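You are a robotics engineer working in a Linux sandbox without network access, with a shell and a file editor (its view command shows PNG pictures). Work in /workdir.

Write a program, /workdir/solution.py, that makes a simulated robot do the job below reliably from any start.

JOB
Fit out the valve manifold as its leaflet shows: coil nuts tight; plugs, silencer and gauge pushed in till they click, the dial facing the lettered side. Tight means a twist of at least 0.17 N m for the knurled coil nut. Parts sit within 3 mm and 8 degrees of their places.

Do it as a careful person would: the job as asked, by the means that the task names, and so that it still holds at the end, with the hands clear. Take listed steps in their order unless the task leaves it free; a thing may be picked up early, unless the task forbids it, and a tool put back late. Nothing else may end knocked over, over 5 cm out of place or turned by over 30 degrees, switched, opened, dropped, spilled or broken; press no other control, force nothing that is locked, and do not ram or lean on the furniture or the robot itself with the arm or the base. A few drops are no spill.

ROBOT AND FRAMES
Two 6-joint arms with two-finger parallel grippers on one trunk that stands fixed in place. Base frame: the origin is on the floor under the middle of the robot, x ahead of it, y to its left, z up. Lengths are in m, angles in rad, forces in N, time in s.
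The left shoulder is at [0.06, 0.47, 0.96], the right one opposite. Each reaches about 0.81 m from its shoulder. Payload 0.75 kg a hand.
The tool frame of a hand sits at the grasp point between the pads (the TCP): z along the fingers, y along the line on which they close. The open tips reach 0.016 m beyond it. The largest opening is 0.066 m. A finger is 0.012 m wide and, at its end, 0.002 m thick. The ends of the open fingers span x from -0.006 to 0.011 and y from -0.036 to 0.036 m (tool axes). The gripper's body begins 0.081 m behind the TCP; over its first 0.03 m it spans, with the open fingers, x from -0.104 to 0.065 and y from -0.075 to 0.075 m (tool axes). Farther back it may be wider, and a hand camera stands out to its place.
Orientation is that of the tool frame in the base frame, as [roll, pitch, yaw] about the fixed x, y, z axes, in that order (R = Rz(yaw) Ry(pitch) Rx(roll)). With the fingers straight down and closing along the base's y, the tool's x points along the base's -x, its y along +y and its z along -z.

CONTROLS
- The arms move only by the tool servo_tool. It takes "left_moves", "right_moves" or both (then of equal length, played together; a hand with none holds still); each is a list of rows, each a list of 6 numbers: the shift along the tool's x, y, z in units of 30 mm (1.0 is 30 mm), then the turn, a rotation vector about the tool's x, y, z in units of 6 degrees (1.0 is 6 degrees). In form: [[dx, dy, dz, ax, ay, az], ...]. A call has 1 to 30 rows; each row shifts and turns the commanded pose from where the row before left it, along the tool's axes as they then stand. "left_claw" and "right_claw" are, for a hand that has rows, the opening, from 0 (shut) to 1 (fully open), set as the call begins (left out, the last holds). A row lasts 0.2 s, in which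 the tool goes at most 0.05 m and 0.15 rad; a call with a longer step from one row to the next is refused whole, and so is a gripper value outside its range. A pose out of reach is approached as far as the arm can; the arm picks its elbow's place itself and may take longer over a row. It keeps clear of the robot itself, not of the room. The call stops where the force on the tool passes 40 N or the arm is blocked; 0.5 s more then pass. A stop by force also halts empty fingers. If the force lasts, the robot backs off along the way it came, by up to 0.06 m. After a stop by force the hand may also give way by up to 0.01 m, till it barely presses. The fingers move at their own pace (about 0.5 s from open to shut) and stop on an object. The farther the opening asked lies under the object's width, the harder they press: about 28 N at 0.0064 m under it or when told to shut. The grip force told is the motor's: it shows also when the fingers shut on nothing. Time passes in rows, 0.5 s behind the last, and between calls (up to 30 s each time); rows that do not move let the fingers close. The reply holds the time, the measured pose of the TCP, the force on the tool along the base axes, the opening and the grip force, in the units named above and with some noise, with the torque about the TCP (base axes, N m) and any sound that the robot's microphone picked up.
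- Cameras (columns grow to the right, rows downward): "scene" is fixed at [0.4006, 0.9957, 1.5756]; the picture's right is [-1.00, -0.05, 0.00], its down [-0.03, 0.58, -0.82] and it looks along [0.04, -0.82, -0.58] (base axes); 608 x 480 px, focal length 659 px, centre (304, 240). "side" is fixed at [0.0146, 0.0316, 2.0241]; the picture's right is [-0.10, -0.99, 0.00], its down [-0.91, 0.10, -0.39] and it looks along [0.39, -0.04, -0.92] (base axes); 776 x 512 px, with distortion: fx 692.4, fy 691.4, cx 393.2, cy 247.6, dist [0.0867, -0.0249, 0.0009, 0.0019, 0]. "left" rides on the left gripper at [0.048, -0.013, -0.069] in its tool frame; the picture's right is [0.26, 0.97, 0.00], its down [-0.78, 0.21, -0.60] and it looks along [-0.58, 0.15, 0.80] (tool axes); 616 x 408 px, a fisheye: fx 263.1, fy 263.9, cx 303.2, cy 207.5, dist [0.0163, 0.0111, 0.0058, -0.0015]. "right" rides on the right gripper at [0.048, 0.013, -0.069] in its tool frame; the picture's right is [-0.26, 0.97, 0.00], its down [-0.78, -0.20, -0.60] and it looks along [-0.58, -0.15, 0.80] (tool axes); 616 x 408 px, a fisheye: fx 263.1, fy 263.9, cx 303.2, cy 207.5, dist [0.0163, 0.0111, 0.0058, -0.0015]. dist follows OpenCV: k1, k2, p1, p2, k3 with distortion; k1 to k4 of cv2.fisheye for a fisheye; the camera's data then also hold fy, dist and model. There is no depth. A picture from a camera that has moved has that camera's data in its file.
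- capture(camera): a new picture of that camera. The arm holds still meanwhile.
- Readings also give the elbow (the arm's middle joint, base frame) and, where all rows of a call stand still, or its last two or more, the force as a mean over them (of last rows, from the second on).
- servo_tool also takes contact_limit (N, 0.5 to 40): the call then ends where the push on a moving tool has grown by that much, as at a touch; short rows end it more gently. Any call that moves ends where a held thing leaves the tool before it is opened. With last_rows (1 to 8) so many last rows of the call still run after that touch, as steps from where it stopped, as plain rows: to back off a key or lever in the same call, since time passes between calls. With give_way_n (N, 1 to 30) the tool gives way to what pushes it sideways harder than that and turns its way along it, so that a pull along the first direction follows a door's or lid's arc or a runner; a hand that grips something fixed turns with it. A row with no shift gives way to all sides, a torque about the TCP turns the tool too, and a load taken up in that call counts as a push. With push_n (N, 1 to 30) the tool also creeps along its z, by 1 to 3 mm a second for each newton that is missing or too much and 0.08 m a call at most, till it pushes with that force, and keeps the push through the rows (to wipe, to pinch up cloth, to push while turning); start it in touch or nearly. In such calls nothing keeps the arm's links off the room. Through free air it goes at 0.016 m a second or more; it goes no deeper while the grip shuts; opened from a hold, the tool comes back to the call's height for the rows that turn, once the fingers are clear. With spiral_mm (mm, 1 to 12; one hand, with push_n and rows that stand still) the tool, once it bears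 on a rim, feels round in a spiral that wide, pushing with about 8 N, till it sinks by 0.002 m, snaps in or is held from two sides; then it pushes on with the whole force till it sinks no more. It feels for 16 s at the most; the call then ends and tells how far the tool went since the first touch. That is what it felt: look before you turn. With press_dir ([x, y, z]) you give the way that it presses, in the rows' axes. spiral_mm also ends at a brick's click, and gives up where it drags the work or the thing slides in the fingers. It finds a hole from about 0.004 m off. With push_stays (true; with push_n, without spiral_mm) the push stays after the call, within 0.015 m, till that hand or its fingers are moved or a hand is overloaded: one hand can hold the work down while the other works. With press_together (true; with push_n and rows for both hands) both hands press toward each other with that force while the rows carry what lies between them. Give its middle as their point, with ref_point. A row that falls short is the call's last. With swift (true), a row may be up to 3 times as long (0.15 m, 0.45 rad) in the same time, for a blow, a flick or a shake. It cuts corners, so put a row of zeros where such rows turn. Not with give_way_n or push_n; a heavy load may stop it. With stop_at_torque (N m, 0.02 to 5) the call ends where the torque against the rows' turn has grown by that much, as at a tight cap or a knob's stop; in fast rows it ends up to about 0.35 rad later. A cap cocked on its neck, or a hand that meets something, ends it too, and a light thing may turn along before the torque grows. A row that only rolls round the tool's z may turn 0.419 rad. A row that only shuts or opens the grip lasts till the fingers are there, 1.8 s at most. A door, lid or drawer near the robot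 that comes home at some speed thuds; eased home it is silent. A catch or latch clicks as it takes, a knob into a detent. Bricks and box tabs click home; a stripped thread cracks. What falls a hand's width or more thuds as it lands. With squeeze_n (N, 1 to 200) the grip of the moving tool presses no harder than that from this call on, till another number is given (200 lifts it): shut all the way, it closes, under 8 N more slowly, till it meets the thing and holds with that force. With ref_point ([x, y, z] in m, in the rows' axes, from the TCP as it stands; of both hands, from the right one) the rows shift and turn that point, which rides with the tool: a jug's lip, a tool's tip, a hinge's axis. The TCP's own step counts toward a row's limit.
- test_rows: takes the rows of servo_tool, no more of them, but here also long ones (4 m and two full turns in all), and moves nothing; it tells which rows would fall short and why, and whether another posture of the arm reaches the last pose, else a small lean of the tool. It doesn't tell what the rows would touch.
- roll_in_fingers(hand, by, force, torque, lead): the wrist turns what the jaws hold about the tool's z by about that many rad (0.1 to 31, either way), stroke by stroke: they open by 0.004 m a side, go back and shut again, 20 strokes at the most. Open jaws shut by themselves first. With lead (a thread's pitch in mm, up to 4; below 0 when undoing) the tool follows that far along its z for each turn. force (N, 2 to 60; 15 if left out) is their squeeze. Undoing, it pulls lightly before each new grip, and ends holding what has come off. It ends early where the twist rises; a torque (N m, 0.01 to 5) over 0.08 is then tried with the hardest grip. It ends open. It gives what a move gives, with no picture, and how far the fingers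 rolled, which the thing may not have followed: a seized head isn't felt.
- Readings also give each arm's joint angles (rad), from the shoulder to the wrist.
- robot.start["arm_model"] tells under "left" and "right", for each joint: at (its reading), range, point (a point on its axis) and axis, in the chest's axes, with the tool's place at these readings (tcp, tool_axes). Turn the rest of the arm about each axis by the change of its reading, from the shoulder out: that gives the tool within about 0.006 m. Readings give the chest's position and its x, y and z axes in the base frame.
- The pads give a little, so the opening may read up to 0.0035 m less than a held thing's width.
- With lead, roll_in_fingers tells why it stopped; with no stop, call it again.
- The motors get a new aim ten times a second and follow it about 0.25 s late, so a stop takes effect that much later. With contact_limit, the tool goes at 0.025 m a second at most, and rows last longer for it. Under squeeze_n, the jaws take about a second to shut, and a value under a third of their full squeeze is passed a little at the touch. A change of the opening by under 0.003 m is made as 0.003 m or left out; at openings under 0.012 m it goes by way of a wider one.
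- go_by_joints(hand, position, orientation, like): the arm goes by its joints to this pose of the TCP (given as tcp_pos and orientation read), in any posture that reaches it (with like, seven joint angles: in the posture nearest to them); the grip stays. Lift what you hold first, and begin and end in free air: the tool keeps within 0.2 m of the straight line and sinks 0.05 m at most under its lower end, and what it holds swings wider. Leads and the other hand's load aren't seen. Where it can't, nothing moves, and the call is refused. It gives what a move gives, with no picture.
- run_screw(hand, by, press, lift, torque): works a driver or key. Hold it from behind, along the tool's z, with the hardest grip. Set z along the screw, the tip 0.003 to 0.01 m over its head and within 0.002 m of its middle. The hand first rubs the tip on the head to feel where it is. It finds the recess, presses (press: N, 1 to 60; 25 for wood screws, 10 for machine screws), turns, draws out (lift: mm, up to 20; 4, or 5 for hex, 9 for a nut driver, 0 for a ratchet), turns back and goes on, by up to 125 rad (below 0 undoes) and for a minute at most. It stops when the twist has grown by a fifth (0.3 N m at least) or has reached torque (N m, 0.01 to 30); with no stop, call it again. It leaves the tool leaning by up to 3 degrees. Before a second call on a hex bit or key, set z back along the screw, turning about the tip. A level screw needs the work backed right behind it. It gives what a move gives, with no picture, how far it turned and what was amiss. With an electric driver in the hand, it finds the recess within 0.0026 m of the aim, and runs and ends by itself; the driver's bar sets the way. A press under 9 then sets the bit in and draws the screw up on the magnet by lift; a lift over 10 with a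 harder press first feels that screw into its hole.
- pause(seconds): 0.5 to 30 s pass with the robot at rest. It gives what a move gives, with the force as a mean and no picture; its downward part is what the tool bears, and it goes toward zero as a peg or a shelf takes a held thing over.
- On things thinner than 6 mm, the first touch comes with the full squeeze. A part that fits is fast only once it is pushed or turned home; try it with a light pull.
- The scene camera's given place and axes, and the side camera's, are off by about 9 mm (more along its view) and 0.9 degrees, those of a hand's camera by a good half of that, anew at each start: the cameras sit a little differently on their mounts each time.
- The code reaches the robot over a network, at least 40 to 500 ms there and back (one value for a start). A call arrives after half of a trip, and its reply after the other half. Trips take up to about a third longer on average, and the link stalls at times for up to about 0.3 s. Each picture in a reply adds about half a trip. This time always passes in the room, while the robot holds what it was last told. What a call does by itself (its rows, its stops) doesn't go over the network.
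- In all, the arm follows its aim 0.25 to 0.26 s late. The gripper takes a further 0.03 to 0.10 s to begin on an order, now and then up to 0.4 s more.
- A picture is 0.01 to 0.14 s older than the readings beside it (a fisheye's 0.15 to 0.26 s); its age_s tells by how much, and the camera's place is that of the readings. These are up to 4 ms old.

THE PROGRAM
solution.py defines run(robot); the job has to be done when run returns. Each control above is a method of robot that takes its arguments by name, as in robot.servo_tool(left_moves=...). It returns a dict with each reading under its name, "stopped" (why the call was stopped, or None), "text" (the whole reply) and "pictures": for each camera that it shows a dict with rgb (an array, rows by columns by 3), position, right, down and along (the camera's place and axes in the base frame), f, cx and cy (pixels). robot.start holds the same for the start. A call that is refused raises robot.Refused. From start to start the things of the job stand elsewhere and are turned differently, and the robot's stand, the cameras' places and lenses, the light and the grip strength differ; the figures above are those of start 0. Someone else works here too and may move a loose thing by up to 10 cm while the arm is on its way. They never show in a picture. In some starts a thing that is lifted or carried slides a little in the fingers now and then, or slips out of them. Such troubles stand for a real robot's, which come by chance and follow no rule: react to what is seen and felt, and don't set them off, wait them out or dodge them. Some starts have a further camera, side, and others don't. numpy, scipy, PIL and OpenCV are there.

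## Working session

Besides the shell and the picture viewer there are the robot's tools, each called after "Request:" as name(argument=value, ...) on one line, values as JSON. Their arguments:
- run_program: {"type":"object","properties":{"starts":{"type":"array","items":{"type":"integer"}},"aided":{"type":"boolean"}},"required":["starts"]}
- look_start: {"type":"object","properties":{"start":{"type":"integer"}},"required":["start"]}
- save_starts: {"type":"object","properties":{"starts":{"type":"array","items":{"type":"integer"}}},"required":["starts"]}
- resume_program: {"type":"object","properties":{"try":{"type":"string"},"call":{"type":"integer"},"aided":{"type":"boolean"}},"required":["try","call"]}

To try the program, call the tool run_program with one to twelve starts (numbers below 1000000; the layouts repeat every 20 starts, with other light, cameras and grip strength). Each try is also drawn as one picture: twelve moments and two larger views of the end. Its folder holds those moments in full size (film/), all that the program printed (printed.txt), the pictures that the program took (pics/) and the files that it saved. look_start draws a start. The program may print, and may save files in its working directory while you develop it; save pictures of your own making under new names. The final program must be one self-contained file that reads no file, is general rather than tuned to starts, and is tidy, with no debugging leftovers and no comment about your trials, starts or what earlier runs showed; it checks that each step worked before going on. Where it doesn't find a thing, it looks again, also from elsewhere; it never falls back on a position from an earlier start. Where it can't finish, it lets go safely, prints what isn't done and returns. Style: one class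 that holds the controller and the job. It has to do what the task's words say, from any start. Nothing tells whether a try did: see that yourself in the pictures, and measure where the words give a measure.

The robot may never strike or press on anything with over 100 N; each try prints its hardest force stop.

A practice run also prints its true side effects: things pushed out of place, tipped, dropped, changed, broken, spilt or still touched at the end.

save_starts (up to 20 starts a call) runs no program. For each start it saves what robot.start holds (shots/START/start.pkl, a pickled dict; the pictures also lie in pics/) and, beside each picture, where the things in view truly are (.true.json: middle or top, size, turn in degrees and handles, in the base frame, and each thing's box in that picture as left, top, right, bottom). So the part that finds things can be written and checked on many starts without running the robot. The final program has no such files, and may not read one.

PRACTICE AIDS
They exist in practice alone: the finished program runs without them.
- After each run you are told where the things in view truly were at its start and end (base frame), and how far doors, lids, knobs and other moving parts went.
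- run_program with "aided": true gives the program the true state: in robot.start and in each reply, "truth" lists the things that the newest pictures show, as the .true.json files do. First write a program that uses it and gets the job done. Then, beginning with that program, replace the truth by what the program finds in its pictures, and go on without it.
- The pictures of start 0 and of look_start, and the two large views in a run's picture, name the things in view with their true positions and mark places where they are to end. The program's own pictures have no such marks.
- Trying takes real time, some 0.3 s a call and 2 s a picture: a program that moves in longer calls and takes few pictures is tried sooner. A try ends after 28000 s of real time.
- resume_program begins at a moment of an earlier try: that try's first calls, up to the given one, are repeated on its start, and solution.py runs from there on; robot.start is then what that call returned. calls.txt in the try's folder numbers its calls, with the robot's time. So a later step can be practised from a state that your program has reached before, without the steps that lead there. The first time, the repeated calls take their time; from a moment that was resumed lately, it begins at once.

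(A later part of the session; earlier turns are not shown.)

```bash
cd /workdir/dev; ls -la; wc -l geo.py vis.py det.py kin.py ctl.py job1.py job2.py; cat mk.sh; cat final.py
```

```text
total 964
drwxr-xr-x 3 agent agent   4096 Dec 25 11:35 .
drwxr-xr-x 7 agent agent   4096 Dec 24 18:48 ..
-rw-r--r-- 1 agent agent   1300 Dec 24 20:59 a10.py
-rw-r--r-- 1 agent agent    695 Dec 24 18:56 a2.py
-rw-r--r-- 1 agent agent    276 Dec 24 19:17 a3.py
-rw-r--r-- 1 agent agent   1234 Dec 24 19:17 a4.py
-rw-r--r-- 1 agent agent   1016 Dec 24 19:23 a5.py
-rw-r--r-- 1 agent agent    568 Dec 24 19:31 a6.py
-rw-r--r-- 1 agent agent    571 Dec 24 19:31 a7.py
-rw-r--r-- 1 agent agent    881 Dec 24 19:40 a8.py
-rw-r--r-- 1 agent agent   2244 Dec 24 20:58 a9.py
-rw-r--r-- 1 agent agent  56775 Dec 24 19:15 armerr.pkl
-rw-r--r-- 1 agent agent   1567 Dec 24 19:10 armerr.py
-rw-r--r-- 1 agent agent   1176 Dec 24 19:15 armerr2.py
-rw-r--r-- 1 agent agent     91 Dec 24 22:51 b.py
-rw-r--r-- 1 agent agent    882 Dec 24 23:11 b2.py
-rw-r--r-- 1 agent agent   2696 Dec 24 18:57 ba0.py
-rw-r--r-- 1 agent agent  43444 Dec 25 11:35 core.py
-rw-r--r-- 1 agent agent  14254 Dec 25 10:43 ctl.py
-rw-r--r-- 1 agent agent  13823 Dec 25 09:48 ctl_c12.py
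-rw-r--r-- 1 agent agent   3113 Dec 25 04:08 dbg.py
-rw-r--r-- 1 agent agent  12049 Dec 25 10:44 det.py
-rw-r--r-- 1 agent agent   4107 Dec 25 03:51 devtools.py
-rw-r--r-- 1 agent agent    724 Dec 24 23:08 drop.py
-rw-r--r-- 1 agent agent   1554 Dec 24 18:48 e1.py
-rw-r--r-- 1 agent agent   1309 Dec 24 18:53 e2.py
-rw-r--r-- 1 agent agent   1663 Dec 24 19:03 e3.py
-rw-r--r-- 1 agent agent    922 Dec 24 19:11 e4.py
-rw-r--r-- 1 agent agent    332 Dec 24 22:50 ed.py
-rw-r--r-- 1 agent agent   3765 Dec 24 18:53 explib.py
-rw-r--r-- 1 agent agent    514 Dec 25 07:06 final.py
-rw-r--r-- 1 agent agent  96525 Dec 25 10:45 final_solution.py
-rw-r--r-- 1 agent agent   1814 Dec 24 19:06 fing0.py
-rw-r--r-- 1 agent agent   3981 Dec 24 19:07 fing1.py
-rw-r--r-- 1 agent agent   1725 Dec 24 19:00 fitm.py
-rw-r--r-- 1 agent agent   3592 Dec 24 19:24 fitp.py
-rw-r--r-- 1 agent agent   2267 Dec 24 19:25 fitp_left.pkl
-rw-r--r-- 1 agent agent   3335 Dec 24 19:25 fitp_right.pkl
-rw-r--r-- 1 agent agent    619 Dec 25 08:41 gd.py
-rw-r--r-- 1 agent agent  12131 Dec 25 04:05 geo.py
-rw-r--r-- 1 agent agent   7338 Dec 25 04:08 job1.py
-rw-r--r-- 1 agent agent  33756 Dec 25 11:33 job2.py
-rw-r--r-- 1 agent agent  33351 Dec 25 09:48 job2_c12.py
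-rw-r--r-- 1 agent agent  33597 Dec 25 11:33 job2_c13.py
-rw-r--r-- 1 agent agent    185 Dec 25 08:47 k.sh
-rw-r--r-- 1 agent agent   7564 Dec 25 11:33 kin.py
-rw-r--r-- 1 agent agent   7460 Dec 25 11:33 kin_c13.py
-rw-r--r-- 1 agent agent   2224 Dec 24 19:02 m0.pkl
-rw-r--r-- 1 agent agent    139 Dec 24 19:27 mk.sh
-rw-r--r-- 1 agent agent    779 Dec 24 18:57 mont.py
drwxr-xr-x 2 agent agent   4096 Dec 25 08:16 old
-rw-r--r-- 1 agent agent    403 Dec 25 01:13 pb.sh
-rw-r--r-- 1 agent agent    784 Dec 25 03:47 pic.py
-rw-r--r-- 1 agent agent    642 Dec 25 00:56 rec.py
-rw-r--r-- 1 agent agent    484 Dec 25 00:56 res.sh
-rw-r--r-- 1 agent agent    132 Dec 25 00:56 sh.sh
-rw-r--r-- 1 agent agent    248 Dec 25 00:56 sum.sh
-rw-r--r-- 1 agent agent   1083 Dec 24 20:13 t1.py
-rw-r--r-- 1 agent agent   1312 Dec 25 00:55 t10.py
-rw-r--r-- 1 agent agent    755 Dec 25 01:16 t11.py
-rw-r--r-- 1 agent agent    846 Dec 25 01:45 t12.py
-rw-r--r-- 1 agent agent   1044 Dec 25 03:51 t13.py
-rw-r--r-- 1 agent agent   1158 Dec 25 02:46 t14.py
-rw-r--r-- 1 agent agent    797 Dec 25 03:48 t15.py
-rw-r--r-- 1 agent agent   1250 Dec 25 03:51 t16.py
-rw-r--r-- 1 agent agent   2319 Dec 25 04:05 t17.py
-rw-r--r-- 1 agent agent   1294 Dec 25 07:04 t18.py
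-rw-r--r-- 1 agent agent    885 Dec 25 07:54 t19.py
-rw-r--r-- 1 agent agent   1911 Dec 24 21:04 t2.py
-rw-r--r-- 1 agent agent   1475 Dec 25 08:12 t20.py
-rw-r--r-- 1 agent agent   1252 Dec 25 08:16 t21.py
-rw-r--r-- 1 agent agent    482 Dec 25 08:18 t22.py
-rw-r--r-- 1 agent agent   1022 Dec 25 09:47 t23.py
-rw-r--r-- 1 agent agent    941 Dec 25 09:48 t24.py
-rw-r--r-- 1 agent agent   1267 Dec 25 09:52 t25.py
-rw-r--r-- 1 agent agent   1508 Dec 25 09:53 t26.py
-rw-r--r-- 1 agent agent   1529 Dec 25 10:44 t27.py
-rw-r--r-- 1 agent agent    927 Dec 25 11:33 t28.py
-rw-r--r-- 1 agent agent   2439 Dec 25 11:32 t29.py
-rw-r--r-- 1 agent agent   2127 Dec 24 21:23 t3.py
-rw-r--r-- 1 agent agent   1047 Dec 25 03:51 t4.py
-rw-r--r-- 1 agent agent    724 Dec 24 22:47 t5.py
-rw-r--r-- 1 agent agent   1154 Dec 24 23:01 t6.py
-rw-r--r-- 1 agent agent   1376 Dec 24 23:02 t7.py
-rw-r--r-- 1 agent agent    628 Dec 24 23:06 t8.py
-rw-r--r-- 1 agent agent    971 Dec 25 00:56 t9.py
-rw-r--r-- 1 agent agent 201619 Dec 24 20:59 tau.pkl
-rw-r--r-- 1 agent agent    418 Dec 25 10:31 tq.py
-rw-r--r-- 1 agent agent    429 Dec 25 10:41 tq2.py
-rw-r--r-- 1 agent agent    437 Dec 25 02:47 tr.sh
-rw-r--r-- 1 agent agent    115 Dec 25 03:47 v.sh
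-rw-r--r-- 1 agent agent  11700 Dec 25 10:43 vis.py
-rw-r--r-- 1 agent agent  11794 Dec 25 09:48 vis_c12.py
-rw-r--r-- 1 agent agent   2566 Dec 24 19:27 x1.py
-rw-r--r-- 1 agent agent   1917 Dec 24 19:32 x2.py
-rw-r--r-- 1 agent agent   1597 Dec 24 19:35 x3.py
-rw-r--r-- 1 agent agent   2867 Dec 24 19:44 x4.py
-rw-r--r-- 1 agent agent   1005 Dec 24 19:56 x5.py
-rw-r--r-- 1 agent agent   1900 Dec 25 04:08 xd.py
-rw-r--r-- 1 agent agent   1245 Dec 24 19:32 xh.py
-rw-r--r-- 1 agent agent    710 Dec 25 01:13 xp.py
-rw-r--r-- 1 agent agent   1170 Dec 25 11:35 xq.py
-rw-r--r-- 1 agent agent     51 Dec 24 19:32 xt.py
-rw-r--r-- 1 agent agent   1022 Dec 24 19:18 zoom.py
  279 geo.py
  221 vis.py
  214 det.py
  136 kin.py
  266 ctl.py
  136 job1.py
  598 job2.py
 1850 total
cd /workdir/dev; cat geo.py vis.py det.py kin.py > core.py
if [ -n "$1" ]; then cat core.py ctl.py dbg.py "$@" rec.py > ../solution.py; fi
import re
src=''.join(open(f).read() for f in 'geo.py vis.py det.py kin.py ctl.py job1.py job2.py xt.py'.split())
lines=[l for l in src.split('\n') if not re.match(r'\s*self\.(note|note_call|note_fit|note_view|checkpoint)\(',l) and '# DEBUG' not in l]
src=re.sub(r'\n{4,}','\n\n\n','\n'.join(lines))
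open('/workdir/dev/final_solution.py','w').write(src)
compile(src,'s','exec')
print(len(lines),[ (i+1,len(l)) for i,l in enumerate(src.split('\n')) if len(l)>120], re.findall(r'.*(?:note|DEBUG|checkpoint).*',src))
```

```bash
cd /workdir/dev; cat job2.py | sed -n 1,420p
```

```text
    # ------------------------------------------------------------ finding the parts

    def missing(self, kind):
        """How many parts of this kind are neither fitted nor known to lie somewhere."""
        return kind.count - sum(thing.kind is kind for thing in self.fitted() + self.loose)

    def lose(self, part):
        """Forget a loose part: it has to be found anew, beginning where it was."""
        self.loose = [other for other in self.loose if other is not part]
        self.lost_at = part.pose[:3, 3]

    def surface(self, point):
        """The height of what a part would lie on there."""
        x, y, _ = np.abs(apply(inverse(self.manifold()), point)) / MM
        if x < 48 and y < 88:
            return self.state[14] + BLOCK_TOP * MM
        on_holder = self.holder_spots and np.all((point > np.min(self.holder_spots, 0) - HOLDER_RIM)[:2]
                                                 & (point < np.max(self.holder_spots, 0) + HOLDER_RIM)[:2])
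        return self.state[14] + (PLUG.waits if on_holder else 0)

    def spots(self, view, kind, covers, fallen):
        """Where parts of this kind may be, by colour and size: the points on which they would rest."""
        eye, spots = view.pose[:3, 3], []
        middle = kind.radius if fallen else max(kind.height - kind.radius, kind.height / 2)
        for sight in likely_sights(view, kind, self.state[14] + middle + PLUG.waits, covers):
            for level in self.state[14] + np.array([BLOCK_TOP * MM, PLUG.waits, 0] if fallen else [kind.waits]):
                point = eye + sight * (level + middle - eye[2]) / sight[2]
                if self.surface(point) > level - 5 * MM:
                    break
            in_sight = not hidden(covers, np.zeros(3), apply(inverse(view.pose), [point]), 1.0 * MM)[0]
            if in_sight and np.all(np.abs((point - self.home[:3, 3])[:2] - WORK_AREA[0]) < WORK_AREA[1]):
                spots.append(point - middle * UP)
        return spots

    def keep_part(self, view, covers, kind, fit, examined=False):
        """Keep a fit that is good and isn't of a known part. Returns whether it was kept."""
        self.note('spot', kind.name, fit.pose[:3, 3] * 1000, tilt(fit.pose) / DEG, fit.support, getattr(fit, 'like', 0), fit.count)
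        new = all(np.linalg.norm((fit.pose - part.pose)[:3, 3]) > 12 * MM for part in self.loose)
        possible = (lowest(kind.shape, fit.pose) > self.state[14] - 18 * MM
                    and clearance(moved(kind.shape, fit.pose), moved(self.body, self.manifold())) > -7 * MM)
        if fit.support > 0.7 and new and possible and self.missing(kind) > 0:
            upended = not kind.tube and tilt(fit.pose) > 135 * DEG  # that only counts if its markings say so
            pose = right_way_round(view, kind, fit.pose @ kind.flip if upended else fit.pose, covers)
            self.loose.append(loose_part(kind, pose, disturbed=self.taken[kind.name] > 0, examined=examined))
            return True
        return False

    def spot_standing(self, view, kind):
        """Note the parts of this kind that a picture shows standing as the kit has them."""
        for spot in self.spots(view, kind, self.covers(view), fallen=False)[:6]:
            if self.missing(kind) > 0:
                guesses = [upright(spot, yaw) for yaw in YAWS[:1 if kind.round else None]]
                covers = self.covers(view)
                fit = fit_part(view, kind.shape, guesses, (15, 15, 2), (1, 1, 15), covers)
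                if self.keep_part(view, covers, kind, fit) and kind.tube and not self.taken[kind.name]:
                    self.holder_spots.append(fit.pose[:3, 3])

    def peer_at(self, arm, top, yaws, leans):
        """Bring the open hand over a point, facing it along the handiest of these headings. Returns whether it can."""
        obstacles = self.obstacles()
        tools = [frame(top + turn([0, 0, yaw]) @ [-0.08 * np.tan(lean), 0, 60 * MM], hand_axes(yaw, lean))
                 for yaw in yaws for lean in np.array(leans) * DEG]
        cost, tool = min(((self.ease(arm, tool, OPEN, obstacles), tool) for tool in tools), key=lambda pair: pair[0])
        if np.isfinite(cost):
            self.travel(arm, tool, OPEN)
        return np.isfinite(cost)

    def spot_fallen(self, arm, kind, spot):
        """Look closely at a spot for a part of this kind, however it may stand or lie."""
        if self.peer_at(arm, spot + kind.height * UP, YAWS[::2], (0, 20, 35)):
            view = self.look(arm)
            covers, missing = self.covers(view), self.missing(kind)
            if kind.tube:
                self.spot_standing(view, kind)
            nearby = [other for other in self.spots(view, kind, covers, fallen=True)
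                      if np.linalg.norm(other - spot) < 45 * MM]
            for foot in nearby[:2]:
                if self.missing(kind) == missing:
                    fit = fit_fallen(view, kind, foot, covers)
                    self.note_fit(kind.name, view, kind.whole, inverse(view.pose) @ fit.pose, covers, fit)
                    self.keep_part(view, covers, kind, fit, examined=True)

    def find_part(self, arm, kind):
        """The nearest loose part of this kind, or None. While some are missing, the hand looks over the mat."""
        side, examined = np.sign(arm.points[0, 1]), []
        places = [self.home[:3, 3] + (x, side * y, 0) for x, y in ((0, 0.22), (-0.1, 0.28), (0.08, 0.2), (0, 0.08))]
        places.insert(1, self.state[12:15].copy())
        if self.lost_at is not None:
            places.insert(0, np.r_[self.lost_at[:2], self.state[14]])
        lookouts = [pose for poses in zip(*[self.viewpoints(arm, place) for place in places]) for pose in poses]
        for index, pose in enumerate(lookouts[:14]):
            if self.missing(kind) > 0:
                self.travel(arm, pose, OPEN)
                view = self.look(arm)
                for other in (PLUG, SILENCER, GAUGE) if kind.tube else (COIL, NUT):
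                    if other.tube or not self.taken[other.name]:
                        self.spot_standing(view, other)
                if index or self.taken[kind.name]:
                    for spot in self.spots(view, kind, self.covers(view), fallen=True)[:3]:
                        fresh = sum(np.linalg.norm(spot - other) < 15 * MM for other in examined) < 2
                        if self.missing(kind) > 0 and fresh and len(examined) < 10:
                            examined.append(spot)
                            self.spot_fallen(arm, kind, spot)
        self.lost_at = None
        return min((part for part in self.loose if part.kind is kind), default=None,
                   key=lambda part: np.linalg.norm(part.pose[:2, 3] - self.state[12:14]))

    def sight_part(self, arm, part):
        """Look at a loose part from close by. Returns whether it is still there."""
        view, kind = self.look(arm), part.kind
        covers = self.covers(view, part)
        standing = abs(part.pose[2, 2]) > np.cos(4 * DEG)
        shape = kind.shape if standing else kind.whole
        fit = fit_part(view, shape, [part.pose], (6, 6, 3), (0.7, 0.7, 6) if standing else (3, 3, 6), covers,
                       radius=24, alike=0.25)
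        self.note_fit(kind.name, view, shape, inverse(view.pose) @ fit.pose, covers, fit)
        if fit.support > 0.55:
            pose = untwisted(fit.pose, part.pose) if kind.round else fit.pose
            part.pose = right_way_round(view, kind, pose, covers)
            if part.pose is not pose:
                raise Trouble("the %s lies the other way round" % kind.name)
        return fit.support > 0.55

    def sight_held(self, arm, view):
        """Find how the part sits in the fingers. It may have slid along them, or turned between them."""
        kind, held = arm.held.kind, arm.held
        from_tool = Record(**{**vars(view), "pose": inverse(arm.mount)})
        guesses = [frame((0, 0, depth * MM)) @ held.pose for depth in (0, 5)]
        fit = fit_part(from_tool, kind.whole, guesses, (3, 0.4, 3), (0.5, 4, 0.5), view.covers, radius=16,
                       alike=0.25)
        self.note_fit('held ' + kind.name, view, kind.whole, arm.mount @ fit.pose, view.covers, fit)
        self.note('   held change', step_of(inverse(held.pose) @ fit.pose) / np.repeat([MM, DEG], 3))
        if fit.support > 0.5:
            held.pose = fit.pose
        dial = kind is GAUGE and needle(from_tool, held.pose, view.covers)
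        if dial and dial.found:
            self.note('   needle', step_of(inverse(held.pose) @ dial.pose)[3] / DEG)
            held.pose = dial.pose

    def sight_seat(self, arm, seat):
        """The pose of the part in a seat, relative to the seat; None if it shows none from any side."""
        kind, top = seat.kind, apply(self.manifold() @ seat.pose, seat.kind.height * UP)
        for swing in (None, 0, 50, -50, 100):
            if swing is not None and not self.peer_at(arm, top, [self.state[15] + swing * DEG], (20, 35)):
                continue
            view = self.look(arm)
            seen = self.see_manifold(arm, view)
            place = (self.manifold() if seen is None else seen) @ seat.pose
            covers = self.covers(view)
            guesses = [raised(place, share * kind.meets) @ upright((0, 0, 0), yaw) for share in (0, 0.3, 0.8)
                       for yaw in YAWS[:1 if kind.round else None:2]]
            fit = fit_part(view, kind.shape, guesses, (0.5, 0.5, 5), (1.5, 1.5, 12), covers)
            if fit.support < 0.55 and kind.round:
                guesses = [raised(place, kind.meets) @ frame(axes=turn(turn([0, 0, yaw]) @ [lean * DEG, 0, 0]))
                           for yaw in YAWS[::3] for lean in (12, 25)]
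                fit = fit_part(view, kind.shape, guesses, (2, 2, 4), (8, 8, 1), covers)
            self.note_fit('seated ' + kind.name, view, kind.shape, inverse(view.pose) @ fit.pose, covers, fit)
            self.note('SEATED', seat.name, step_of(inverse(place) @ fit.pose) / np.repeat([MM, DEG], 3))
            found = inverse(place) @ fit.pose
            reverse = kind is GAUGE and gauge_reversed(view, fit.pose, covers)
            self.note('   reverse', reverse)
            if fit.support > 0.55 and np.linalg.norm(found[:2, 3]) < 4 * MM and reverse is not None:
                return found @ kind.flip if reverse else found
        return None

    # ------------------------------------------------------------ taking and carrying a part

    def ease(self, arm, tool, opening, obstacles, least_gap=1.5 * MM):
        """What it costs to have the hand there: infinite if it can't get there or touches something."""
        joints = self.joints_for(arm, tool)
        if joints is None or self.joints_for(arm, raised(tool, self.state[14] + CLEAR - tool[2, 3]), 0.03) is None:
            return np.inf
        hand = moved(hand_shape(round(opening, 3)), tool)
        gap = min(clearance(hand, obstacles, 8 * MM), lowest(hand[-2:], np.eye(4)) - self.state[14])
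        spare = min(joints[4] - STRAIGHT_WRIST, np.min(arm.limits[1] - joints), np.min(joints - arm.limits[0]))
        strain = abs(joints[5]) + 2 * abs(joints[3]) + 25 * max(0.85 - joints[2], 0) + 300 * max(0.13 - spare, 0)
        return strain + LEAN_COST * (np.pi - tilt(tool)) + (8 * MM - gap) / MM if gap > least_gap else np.inf

    def costing(self, arm, part, least_gap=1.5 * MM):
        """The ease of a tool pose and opening while this part is moved, as a function that remembers."""
        obstacles, known = self.obstacles(part), {}

        def ease(tool, opening):
            key = np.rint(1e4 * np.r_[tool.ravel(), opening]).astype(int).tobytes()
            if key not in known:
                known[key] = self.ease(arm, tool, opening, obstacles, least_gap)
            return known[key]
        return ease

    def take(self, arm, part, plan):
        """Close the fingers on the part, looking at it twice on the way down."""
        kind, part.pose = part.kind, plan.pose
        tool = part.pose @ plan.grasp
        above = -lowest(kind.shape, frame(axes=DOWN) @ part.pose) - tool[2, 3] + TIP + 8 * MM
        self.travel(arm, raised(tool, above + 10 * MM), plan.opening)
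        there, part.examined = self.sight_part(arm, part) or part.examined, False
        if there:
            tool = part.pose @ plan.grasp
            self.go(arm, raised(tool, above), raised(tool, 1.5 * MM), stride=0.005, rest=1)
            self.sight_part(arm, part)
            tool = part.pose @ plan.grasp
            for _ in range(2):
                self.note('   pick miss', step_of(inverse(tool) @ self.pose(arm)) / np.repeat([MM, DEG], 3))
                if arm.force[2] > 14:  # the fingertips bear on something: go no deeper
                    self.relax(arm)
                    break
                if np.abs((self.pose(arm) - tool)[:3, 3]).max() > 3 * MM:
                    self.go(arm, tool, stride=0.002, rest=1)
            if np.any(np.abs((self.pose(arm) - tool)[:3, 3]) > np.array([6, 6, 7]) * MM):
                raise Trouble("the fingers didn't get round the %s" % kind.name)
        self.lose(part)
        self.taken[kind.name] += 1
        if there:
            self.grip(arm, 0, rows=4)
        if not there or (arm.opening < 4 * MM if plan.rough else abs(arm.opening + 1 * MM - plan.width) > 4 * MM):
            raise Trouble("the %s isn't where it was" % kind.name)
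        self.lost_at, pose = None, inverse(self.pose(arm)) @ part.pose
        pose[1, 3] = inverse(plan.grasp)[1, 3]
        arm.held = Record(kind=kind, pose=pose, width=plan.width, rough=plan.rough, engaged=part.seat is not None,
                          clicked=part.seat is not None and part.seat.clicked)

    def rise(self, arm, height=45 * MM):
        self.go(arm, *[self.above(arm, self.pose(arm), level) for level in (15 * MM, height)], stride=0.012)

    def held_from(self, arm, place):
        """How far the held part's foot is from a place."""
        return (self.pose(arm) @ arm.held.pose - place)[:3, 3]

    def held_aside(self, arm, place):
        """The same, seen from above."""
        return np.linalg.norm(self.held_from(arm, place)[:2])

    def hold_at(self, arm, place, height, free=False):
        """Bring the held part to a height over a place; the soft arm presses it against whatever it meets.
        Returns the height that it gets to."""
        if arm.held.kind.round:
            place = untwisted(place, self.pose(arm) @ arm.held.pose)
        self.move(arm, raised(place, height) @ inverse(arm.held.pose), stride=0.004, rest=1, free=free)
        self.note('   at', self.held_from(arm, place) / MM)
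        return self.held_from(arm, place)[2]

    def holds_fast(self, arm, place):
        """Whether the held part stays where it is, as the soft arm tries to lift it."""
        height = self.held_from(arm, place)[2]
        return self.hold_at(arm, place, height + 10 * MM) < height + 3.5 * MM

    def release(self, arm):
        """Open the fingers and lift the hand clear."""
        pose, arm.held = self.pose(arm), None
        self.grip(arm, arm.opening + 16 * MM)
        if np.linalg.norm((self.pose(arm) - pose)[:2, 3]) > 3 * MM:  # it sprang aside: a finger could hook the part
            self.go(arm, pose, stride=0.003)
        self.rise(arm)

    def free_places(self, arm, kind, rest, obstacles):
        """Poses of a part that rests that way on the clearest spots of the mat, on this arm's side."""
        side = np.sign(arm.points[0, 1])
        spots = [np.r_[self.home[:2, 3] + (x, side * y), self.state[14]] for x, y in FREE_SPOTS]
        room = [clearance([drum(*spot[:2] / MM, spot[2] / MM + np.array([0, 30]), 5, ANY)], obstacles, 35 * MM)
                for spot in spots]
        spots = [spot for spot, gap in zip(spots, room) if gap > max(room) - 5 * MM][:3]
        spins = (0, np.pi) if kind.round and abs(rest[2, 2]) < 0.7 else (0,)
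        return [resting(kind, frame(axes=rest[:3, :3]), spot, yaw) @ upright((0, 0, 0), spin)
                for spot, yaw, spin in product(spots, YAWS[::2], spins)]

    def put_down(self, arm, place):
        """Carry the held part to a place on the mat and leave it there. After a rough grasp it has to be found anew."""
        self.travel(arm, raised(place, 25 * MM) @ inverse(arm.held.pose))
        self.sight_held(arm, self.look(arm))
        self.hold_at(arm, place, -3 * MM)
        place = frame(self.held_from(arm, place) * [1, 1, 0]) @ place
        if arm.held.rough:
            self.lost_at = place[:3, 3]
        else:
            self.loose.append(loose_part(arm.held.kind, place, disturbed=True))
        self.release(arm)

    def let_go(self, arm):
        """After a mishap: set down what the hand carries, open it and lift it clear."""
        if arm.held is None or arm.held.engaged:
            return self.release(arm)
        self.rise(arm)
        held, obstacles = arm.held, self.obstacles()
        options = [(self.ease(arm, pose @ inverse(held.pose), arm.opening, obstacles) + 60 * tilt(pose), pose)
                   for rest in held.kind.rests + [self.pose(arm) @ held.pose]
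                   for pose in self.free_places(arm, held.kind, rest, obstacles)]
        held.rough = True
        self.put_down(arm, min(options, key=lambda option: option[0])[1])

    def recover(self):
        """Empty and lift the hands that a mishap has left among the things."""
        for arm in self.arms if self.shaken else ():
            if arm.held is not None or self.pose(arm)[2, 3] < self.state[14] + CLEAR - 10 * MM:
                self.let_go(arm)
        self.shaken = False

    def persist(self, name, step, *arguments, tries=3):
        """Take a step, and take it again where it goes wrong or reports that it isn't finished."""
        for _ in range(tries):
            try:
                self.recover()
                if step(*arguments) is not False:
                    return
            except (Trouble, self.robot.Refused) as trouble:
                print("%s: %s" % (name, trouble))
                self.shaken = True
        raise Trouble("%s doesn't succeed" % name)

    # ------------------------------------------------------------ fitting a part

    def line_up(self, arm, turned):
        """Hold the part just over where it first meets the manifold. Returns its place in the room."""
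        kind, over = arm.held.kind, 12 * MM
        above = max(kind.meets + 20 * MM, (STEM_TOP + 8) * MM + kind.meets * bool(kind.tube) - turned[2, 3])
        self.travel(arm, raised(self.manifold() @ turned, above) @ inverse(arm.held.pose))
        for within in np.array([1.5, 1.5, 1.5, 1.5, 2, 2.5, 3, 3]) * MM:
            view = self.look(arm)
            self.sight_held(arm, view)
            seen = self.see_manifold(arm, view)
            if seen is None:
                self.sight_manifold(arm)
            else:
                place = upright(apply(seen, turned[:3, 3]), heading(seen @ turned))
                self.note('   line', self.held_from(arm, place) / MM)
            if seen is None or self.held_aside(arm, place) > 20 * MM:
                self.travel(arm, raised(self.manifold() @ turned, above) @ inverse(arm.held.pose))
                continue
            if self.hold_at(arm, place, kind.meets + over, free=True) > kind.meets + over + 7 * MM:
                raise Trouble("something is in the %s's way" % kind.name)
            if over < 12 * MM and self.held_aside(arm, place) < within:
                return place
            over = max(over - 4 * MM, 4 * MM)
        raise Trouble("the %s doesn't line up with its seat" % kind.name)

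    def press(self, arm, force, **options):
        """Press the held part straight down, and take the pressure off again."""
        moves, up = arm.name + "_moves", self.pose(arm)[2, :3]
        reply = self.order("servo_tool", push_n=force, press_dir=(-up).tolist(), **{moves: [[0.0] * 6] * 10}, **options)
        if not reply["stopped"]:  # a stop at a touch brings the command back to where the hand is
            self.order("servo_tool", contact_limit=1, **{moves: [np.r_[-up / 30, 0, 0, 0].tolist()] * 6})
        for _ in range(3):
            if arm.force[2] > 7:
                lift = min(arm.force[2] - 3, 35) * MM  # the arm gives about a millimetre for each newton
                self.order("servo_tool", **{moves: [np.r_[up * lift / (90 * MM), 0, 0, 0].tolist()] * 3})

    def roll(self, arm, angle, pace=0.4, **options):
        """Turn the last joint alone, to this reading. Returns whether a twist ended the turn."""
        count = int(abs(arm.aim[5] - angle) / pace) + 1
        rows = [[0, 0, 0, 0, 0, (arm.aim[5] - angle) / count / (6 * DEG)]] * count
        arm.aim = np.r_[arm.aim[:5], angle]
        return "torque" in (self.order("servo_tool", **{arm.name + "_moves": rows}, **options)["stopped"] or "")

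    def slip_on(self, arm, place):
        """Let a coil down over its stem and between the two ribs. Returns whether it got there."""
        if not arm.held.engaged and self.hold_at(arm, place, 22 * MM) > 29 * MM:
            self.press(arm, 8, spiral_mm=4)
        arm.held.engaged = self.held_from(arm, place)[2] < 29 * MM
        return arm.held.engaged and any(self.hold_at(arm, place @ upright((0, 0, 0), swing * DEG), -6 * MM) < 2.2 * MM
                                        for swing in (0, 4, -4))

    def centre_on(self, arm, point):
        """Bring the open hand, pointing down, to a point."""
        for _ in range(3):
            if np.any(np.abs(self.pose(arm)[:3, 3] - point) > np.array([3.5, 3.5, 2.2]) * MM):
                self.go(arm, untwisted(frame(point, DOWN), self.pose(arm)), stride=0.004, rest=1)

    def screw_on(self, arm, place):
        """Start a nut on its thread and turn it, stroke by stroke. Returns whether it ended tight."""
        if self.hold_at(arm, place, 2 * MM) > NUT.meets + 5 * MM:
            raise Trouble("something is in the coil nut's way")
        # A nut that misses the thread slides aside on the tip of the stem, and the more so as it is turned.
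        if not arm.held.engaged and self.held_aside(arm, place) > 2.2 * MM:
            return False
        if arm.joints[5] < 1 - STROKE:
            self.roll(arm, 1.5 - STROKE)
        stopped = self.roll(arm, max(arm.joints[5] - np.pi, -STROKE), stop_at_torque=0.15)
        self.note('   turned', self.held_from(arm, place) / MM)
        arm.held.engaged = (arm.held.engaged or self.held_aside(arm, place) < 4 * MM) and self.holds_fast(arm, place)
        if not arm.held.engaged:
            return False
        self.relax(arm)
        width, arm.held = arm.held.width, None
        middle = place[:3, 3] + (NUT.waist + TIP - 2.5 * MM) * UP
        for _ in range(16):
            self.grip(arm, width + 14 * MM)
            if stopped:  # a nut that comes tight throws the hand aside
                self.centre_on(arm, middle)
            self.roll(arm, STROKE)
            self.centre_on(arm, middle)
            self.relax(arm, **{arm.name + "_claw": 0.0})
            if arm.opening < width - 4 * MM:
                raise Trouble("the coil nut isn't on its thread")
            if stopped and self.roll(arm, STROKE - 0.7, pace=0.05, stop_at_torque=TIGHT):
                return True
            stopped = self.roll(arm, -STROKE, stop_at_torque=0.15)
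        return False

    def in_port(self, arm, place):
        """Whether the held part's tube end is in its port, to judge by where the hand is."""
        return self.held_from(arm, place)[2] < 6.5 * MM and self.held_aside(arm, place) < 4.5 * MM

    def push_in(self, arm, place, home):
        """Feel a tube end into its port and, if it is held as it should be, push it until it clicks."""
        held, (first, *further) = arm.held, arm.held.kind.pushes
        if not held.engaged:
            if self.hold_at(arm, place, held.kind.meets - 4 * MM) < held.kind.meets - 2 * MM:
                self.hold_at(arm, place, 3 * MM)
            if not self.in_port(arm, place):
                if self.held_aside(arm, place) > 2.5 * MM:
                    return False
                self.press(arm, first if home else 5, spiral_mm=3.5)
            held.engaged = held.clicked or self.in_port(arm, place)
        if held.clicked or not (home and held.engaged):
            return home and held.engaged
        for force in further:
            if not held.clicked and self.held_from(arm, place)[2] > -4 * MM:
                self.press(arm, force)
                self.note('   felt', self.held_from(arm, place) / MM)
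        held.engaged = held.clicked or self.holds_fast(arm, place)
```

```bash
cd /workdir/dev; sed -n 420,600p job2.py; cat job1.py
```

```text
        held.engaged = held.clicked or self.holds_fast(arm, place)
        return held.engaged

    def plan_step(self, arm, ease, part, seat, places, spare=14 * MM):
        """The best way to move a part straight to its seat, or else to one of the places; None if there is none."""
        kind, ways = part.kind, list(grasps(part.kind, part.pose))
        ends = [(self.manifold() @ seat.pose @ upright((0, 0, 0), yaw), 0 if kind.round or not yaw else 50)
                for yaw in YAWS[:None if kind.round or kind.tube and not part.seat else 1]]
        # After a mishap, the camera has to see by a coil's label that it is the right way up.
        safe = [way for way in ways
                if not (kind is COIL and part.disturbed) or (way.grasp @ inverse(arm.mount))[0, 3] < -35 * MM]
        plan = best_move(ease, safe, ends, spare, (8 if kind is NUT else 52) * DEG)
        if plan:
            return Record(direct=True, **vars(plan))
        plan = best_move(ease, ways, places, spare)
        return plan and Record(direct=False, **vars(plan))

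    def way_stations(self, arm, ease, part, seat):
        """The free places from which the part can be got to its seat, each with the cost of that."""
        places, obstacles = [], self.obstacles(part)
        for rest in part.kind.rests:
            onward = [place for place in places if tilt(place[0]) < tilt(rest) - 10 * DEG]
            if part.kind.tube or tilt(rest) < tilt(part.pose) + 45 * DEG:
                for pose in self.free_places(arm, part.kind, rest, obstacles):
                    plan = self.plan_step(arm, ease, loose_part(part.kind, pose, disturbed=True), seat, onward)
                    if plan:
                        places.append((pose, plan.cost + 40))
        return places

    def plan_fit(self, arm, part, seat):
        """How to move the part: to its seat, or else to a place from which that is easier; None if there's no way."""
        kind, ease = part.kind, self.costing(arm, part)
        plan = self.plan_step(arm, ease, part, seat, [])
        places = [] if plan or part.seat else self.way_stations(arm, ease, part, seat)
        for spare in (14 * MM, 6 * MM):
            plan = plan or self.plan_step(arm, ease, part, seat, places, spare)
        if not plan and not part.seat:
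            places = [(pose, 0) for pose in self.free_places(arm, kind, part.pose, self.obstacles(part))]
            ways = rough_grasps(kind, part.pose, np.random.default_rng(self.taken[kind.name]))
            plan = best_move(self.costing(arm, part, least_gap=-1.5 * MM), ways, places, 8 * MM)
            plan = plan and Record(direct=False, **vars(plan))
        if not plan:
            self.lose(part)
        return plan

    def fit(self, arm, seat):
        """One attempt to get a part into its seat. Returns whether it was felt to go home."""
        kind = seat.kind
        part = next((part for part in self.loose if part.seat is seat), None) or self.find_part(arm, kind)
        plan = part and self.plan_fit(arm, part, seat)
        if not plan:
            seat.setups.pop(0)
            raise Trouble("the %s hand %s" % (arm.name, "can't take it where it lies" if part else "sees none"))
        self.note('plan', plan.direct, 'ROUGH' * plan.rough, plan.cost, step_of(plan.grasp), plan.pose[:3, 3], round(tilt(plan.pose) / DEG), '->', plan.end[:3, 3], round(tilt(plan.end) / DEG))
        turned = inverse(self.manifold()) @ plan.end
        # A gauge can't be turned once it has clicked: after a mishap, it is first looked at in its port.
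        facing = kind.round or abs(heading(turned)) < DEG and not part.disturbed
        home = facing and tilt(plan.grasp) > 150 * DEG
        self.take(arm, part, plan)
        if not plan.direct:
            self.rise(arm)
            self.put_down(arm, plan.end)
            seat.setups = setups(arm.index)
            return False
        for _ in range(4):
            if arm.held.engaged:
                place = self.manifold() @ turned
                place[:2, 3] += self.held_from(arm, place)[:2]
                if not kind.round:
                    self.hold_at(arm, place, self.held_from(arm, place)[2] + 1 * MM)
            else:
                self.rise(arm)
                seat.approached = True
                place = self.line_up(arm, turned)
            held = arm.held
            done = (self.push_in(arm, place, home) if kind.tube else
                    self.screw_on(arm, place) if kind is NUT else self.slip_on(arm, place))
            if held.engaged:
                seat.clicked = held.clicked
                self.release(arm)
                return done
        raise Trouble("the %s doesn't go on" % kind.name)

    def check(self, arm, seat, done):
        """Look at a seat: its part is fitted, or is to be taken hold of again, or isn't there."""
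        self.loose = [part for part in self.loose if part.seat is not seat]
        found = self.sight_seat(arm, seat)
        if found is None:
            seat.approached = seat.clicked = False
            self.lost_at = apply(self.manifold(), seat.pose[:3, 3]) if self.lost_at is None else self.lost_at
        elif done and found[2, 3] < 2.3 * MM and (seat.kind.round or abs(heading(found)) < 6 * DEG):
            seat.filled = True
        else:
            self.loose.append(loose_part(seat.kind, self.manifold() @ seat.pose @ found, seat=seat))

    def fill(self, seat):
        """One round of work on a seat. Returns whether that is at an end: its part is fitted, or can't be had."""
        if not seat.setups:
            return True
        hand, site = seat.setups[0]
        stations = PORT_STATIONS if seat.kind.tube else STEM_STATIONS
        arm, station = self.arms[hand], upright(stations[site] + (self.state[14],), 0)
        if np.linalg.norm((station - self.manifold())[:2, 3]) > 25 * MM:
            self.bring(station)
        self.park(self.arms[1 - hand])
        unchecked = seat.approached and not any(part.seat is seat for part in self.loose)
        done = not unchecked and self.fit(arm, seat)
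        if seat.approached:
            self.check(arm, seat, done)
        return seat.filled

    # ------------------------------------------------------------ the job

    def first_sights(self):
        """Pictures that may show the manifold: those of the start, then new ones with the hands elsewhere."""
        fixed = [name for name in ("scene", "side") if name in self.robot.start["pictures"]]
        yield from (make_view(self.robot.start["pictures"][name]) for name in fixed)
        for arm in self.arms:
            self.park(arm)
        for (x, y), arm in product(((0.42, 0.04), (0.36, -0.06), (0.42, 0.2), (0.48, 0.1)), self.arms):
            spot = [x, y * np.sign(arm.points[0, 1]), self.state[14] + PARKED]
            self.travel(arm, frame(spot, hand_axes(0, 20 * DEG)), OPEN)
            yield self.look(arm)
            self.park(arm)
            yield from (make_view(self.robot.capture(camera=name)["pictures"][name]) for name in fixed)

    def find_work(self):
        """Get a first sight of the manifold."""
        for view in self.first_sights():
            fit = find_manifold(view, view.pose, self.body)
            if fit is not None:
                pose = view.pose @ fit.pose
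                self.state[12:] = np.r_[pose[:3, 3], heading(pose)]
                return
        raise Trouble("the manifold is not to be seen")

    def bring(self, station):
        """Slide the manifold to where an arm can work on it from above: first along the mat's edge if it
        lies farther back."""
        corner = upright((station[0, 3], *self.state[13:15]), 0)
        self.slide_manifold(*[corner] * bool(self.state[12] > station[0, 3] + 40 * MM), station)
        self.checkpoint('LR'[int(station[1, 3] < 0)])

    def fit_out(self):
        self.persist("finding the manifold", self.find_work)
        self.stand_clear()
        for arm in self.arms:
            self.persist("surveying", self.survey, arm)
        self.home = self.manifold()
        self.checkpoint('a')
        self.fit_all()

    def fit_all(self):
        for seat in self.seats:
            if seat.filled: continue  # DEBUG
            self.persist("fitting the " + seat.name, self.fill, seat, tries=20)
            if not seat.filled:
                raise Trouble("no %s is to be had" % seat.kind.name)
            self.checkpoint(seat.name.replace(' ', ''))

    def put_back(self):
        if self.home is not None and not self.lies_at(self.home, NEAR_HOME):
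            self.slide_manifold(self.home, pushing=True)

    def stand_clear(self):
        for arm in self.arms:
            self.park(arm)

    def work(self):
        """Do the job, put the manifold back, and say what is left undone."""
        for step in (self.fit_out, lambda: self.persist("putting the manifold back", self.put_back),
                     lambda: self.persist("clearing the hands", self.stand_clear)):
            try:
                step()
            except Trouble as trouble:
                print("Given up: %s" % trouble)
        for seat in self.seats:
            if not seat.filled:
                print("Not done: %s" % seat.name)

    # ------------------------------------------------------------ finding the manifold

    def viewpoints(self, arm, centre):
        """Tool poses from which the hand's camera has a place on the mat in view."""
        toward, side = bearing(arm, centre), np.sign(arm.points[0, 1])
        for back, across, height, yaw, lean in ((0.09, 0, 0.19, 0, 18), (0.15, 0.06, 0.15, -35, 5),
                                                (0.06, -0.05, 0.17, 30, 25), (0.07, 0, 0.15, 0, 25)):
            for more in np.arange(0, 0.3, 0.02):
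                pose = frame(centre + turn([0, 0, toward]) @ [-back - more, across * side, height],
                             hand_axes(toward + side * yaw * DEG, lean * DEG + more))
                if self.joints_for(arm, pose, margin=0.2) is not None:
                    yield pose
                    break

    def survey(self, arm):
        """Look at the manifold from several sides, to learn the errors of the arm and its camera."""
        sights = 0
        for pose in self.viewpoints(arm, self.state[12:15].copy()):
            self.travel(arm, pose)
            view = self.look(arm)
            self.learn_mount(arm, view)
            sights += self.see_manifold(arm, view) is not None
        self.park(arm)
        if sights < 2:
            raise Trouble("the %s hand's camera doesn't find the manifold" % arm.name)

    def sight_manifold(self, arm):
        """The manifold as the hand sees it from here, or else from higher up."""
        seen = self.see_manifold(arm, self.look(arm))
        for pose in self.viewpoints(arm, self.state[12:15].copy()) if seen is None else ():
            self.travel(arm, pose)
            if self.see_manifold(arm, self.look(arm)) is not None:
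                return None
        if seen is None:
            raise Trouble("the manifold is not to be seen")
        return seen

    def park(self, arm):
        goal = frame([0.36, np.sign(arm.points[0, 1]) * 0.42, self.state[14] + PARKED], DOWN)
        if np.linalg.norm((goal - self.pose(arm))[:3, 3]) > 30 * MM:
            self.travel(arm, goal)

    # ------------------------------------------------------------ sliding the manifold

    def expect_manifold(self, pose):
        """The manifold has been moved, to about this pose."""
        self.state[[12, 13, 15]] = pose[0, 3], pose[1, 3], heading(pose)
        self.doubt += np.diag(np.r_[np.zeros(12), 0.02, 0.02, 0.0005, 0.1] ** 2)

    def haul(self, start, end, shares):
        """Take the manifold from one pose to another, leading the soft joints by the pull that it takes."""
        holds = [inverse(start) @ self.pose(arm) for arm in self.arms]
        way, swing = (end - start)[:2, 3], wrap(heading(end) - heading(start))
        force = SLIDING_FORCE + 0.2 * len(self.fitted())
        pulls = [np.r_[share * force * unit(way), LIFT] for share in shares]
        count = int(np.linalg.norm(way) / 0.02) + 1
        for share in np.r_[0, 1:count + 1, count] / count:
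            place = upright(start[:3, 3] + np.r_[share * way, 0], heading(start) + share * swing)
            plans, rates = [], []
            for arm, hold, pull in zip(self.arms, holds, pulls):
                joints = self.reach(arm, place @ hold)
                motion, (low, high) = forward(arm, joints)[1], play(arm, joints)
                lead = np.where(np.linalg.solve(motion, np.r_[way, 0, 0, 0, 0]) > 0, high, low)
                aim = joints + lead + SOFTNESS * (pull @ motion[:3])
                plans.append((arm, np.linspace(arm.aim, aim, 8)[1:]))
                rates.append(motion[:3])
                arm.straining = True
            if self.drive(*plans)["stopped"]:
                break
            for arm, hold, pull, rate in zip(self.arms, holds, pulls, rates):
                if share == 0:
                    hold[:3, 3] = (inverse(start) @ self.pose(arm))[:3, 3]
                miss = (place @ hold - self.pose(arm))[:3, 3]
                pull[:2] += 0.6 * np.linalg.solve((rate * SOFTNESS @ rate.T)[:2, :2] + 0.5 * MM * np.eye(2), miss[:2])
                pull[:2] /= max(1, np.linalg.norm(pull[:2]) / (1.6 * force))
                pull[2] = np.clip(LIFT + 0.5 * miss[2] / MM, 0, 2 * LIFT)
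                self.note('   miss', miss * 1000, 'pull', pull)
        for arm in self.arms:
            arm.straining = False
        self.drive(*[(arm, np.linspace(arm.aim, arm.joints + play(arm, arm.joints).mean(0), 4)[1:])
                     for arm in self.arms])
        shift = np.mean([self.pose(arm) - start @ hold for arm, hold in zip(self.arms, holds)], 0)[:3, 3]
        self.expect_manifold(frame(shift) @ start)

    def hover(self, arm, hold):
        """Bring the hand before a place on the manifold. Returns the manifold as the hand sees it."""
        for _ in range(4):
            goal = self.manifold() @ hold @ frame((0, 0, -40 * MM))
            if np.linalg.norm((goal - self.pose(arm))[:3, 3]) > 15 * MM:
                self.travel(arm, goal)
            seen = self.sight_manifold(arm)
            if seen is not None and np.linalg.norm((seen @ hold - self.pose(arm))[:3, 3]) < 60 * MM:
                return seen
        raise Trouble("the %s hand can't get to the manifold" % arm.name)

    def lies_at(self, goal, within):
        miss = step_of(inverse(goal) @ self.manifold())
        self.note('slide miss', miss * 1000)
        return np.linalg.norm(miss[:2]) < within and abs(miss[5]) < within / 0.12

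    def slide_manifold(self, *goals, pushing=False):
        """Slide the manifold through these poses with both hands: by the fitting at either end,
        or pushing with the fingers astride its two near corners."""
        if pushing:
            opening, within = 24 * MM, NEAR_HOME
            holds = [frame(np.array([-68, 25, 36]) * MM, hand_axes(-30 * DEG, 33 * DEG)),
                     frame(np.array([-52, -91, 38]) * MM, hand_axes(45 * DEG, 20 * DEG))]
        else:
            opening, within = 34 * MM, 11 * MM
            holds = [frame(np.array([x, y + side * 3, 60]) * MM, hand_axes(-side * np.pi / 2, 35 * DEG))
                     for (x, y, _), side in ((PORTS["P"], 1), (PORTS["R"], -1))]
        for arm in self.arms:
            self.park(arm)
        goals = list(goals)
        for _ in range(5):
            sights = []
            for arm, hold in zip(self.arms, holds):
                self.grip(arm, opening)
                sights.append(self.hover(arm, hold))
                if self.lies_at(goals[-1], within):
                    return
            for arm, hold, seen in zip(self.arms, holds, sights):
                self.go(arm, seen @ hold @ frame((0, 0, -15 * MM)), seen @ hold, stride=0.008)
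                if not pushing:
                    self.grip(arm, 0)
            while pushing or all(12 * MM < arm.opening < 23 * MM for arm in self.arms):
                self.haul(self.manifold(), goals[0], (1.2, 0.8) if pushing else (1, 1))
                if len(goals) == 1 or np.linalg.norm((goals[0] - self.manifold())[:2, 3]) > 15 * MM:
                    break
                goals.pop(0)
            for arm in self.arms:
                self.grip(arm, 36 * MM)
            for arm in self.arms:
                self.go(arm, self.pose(arm) @ frame((0, 0, -40 * MM)))
        raise Trouble("the manifold doesn't slide to its place")
```

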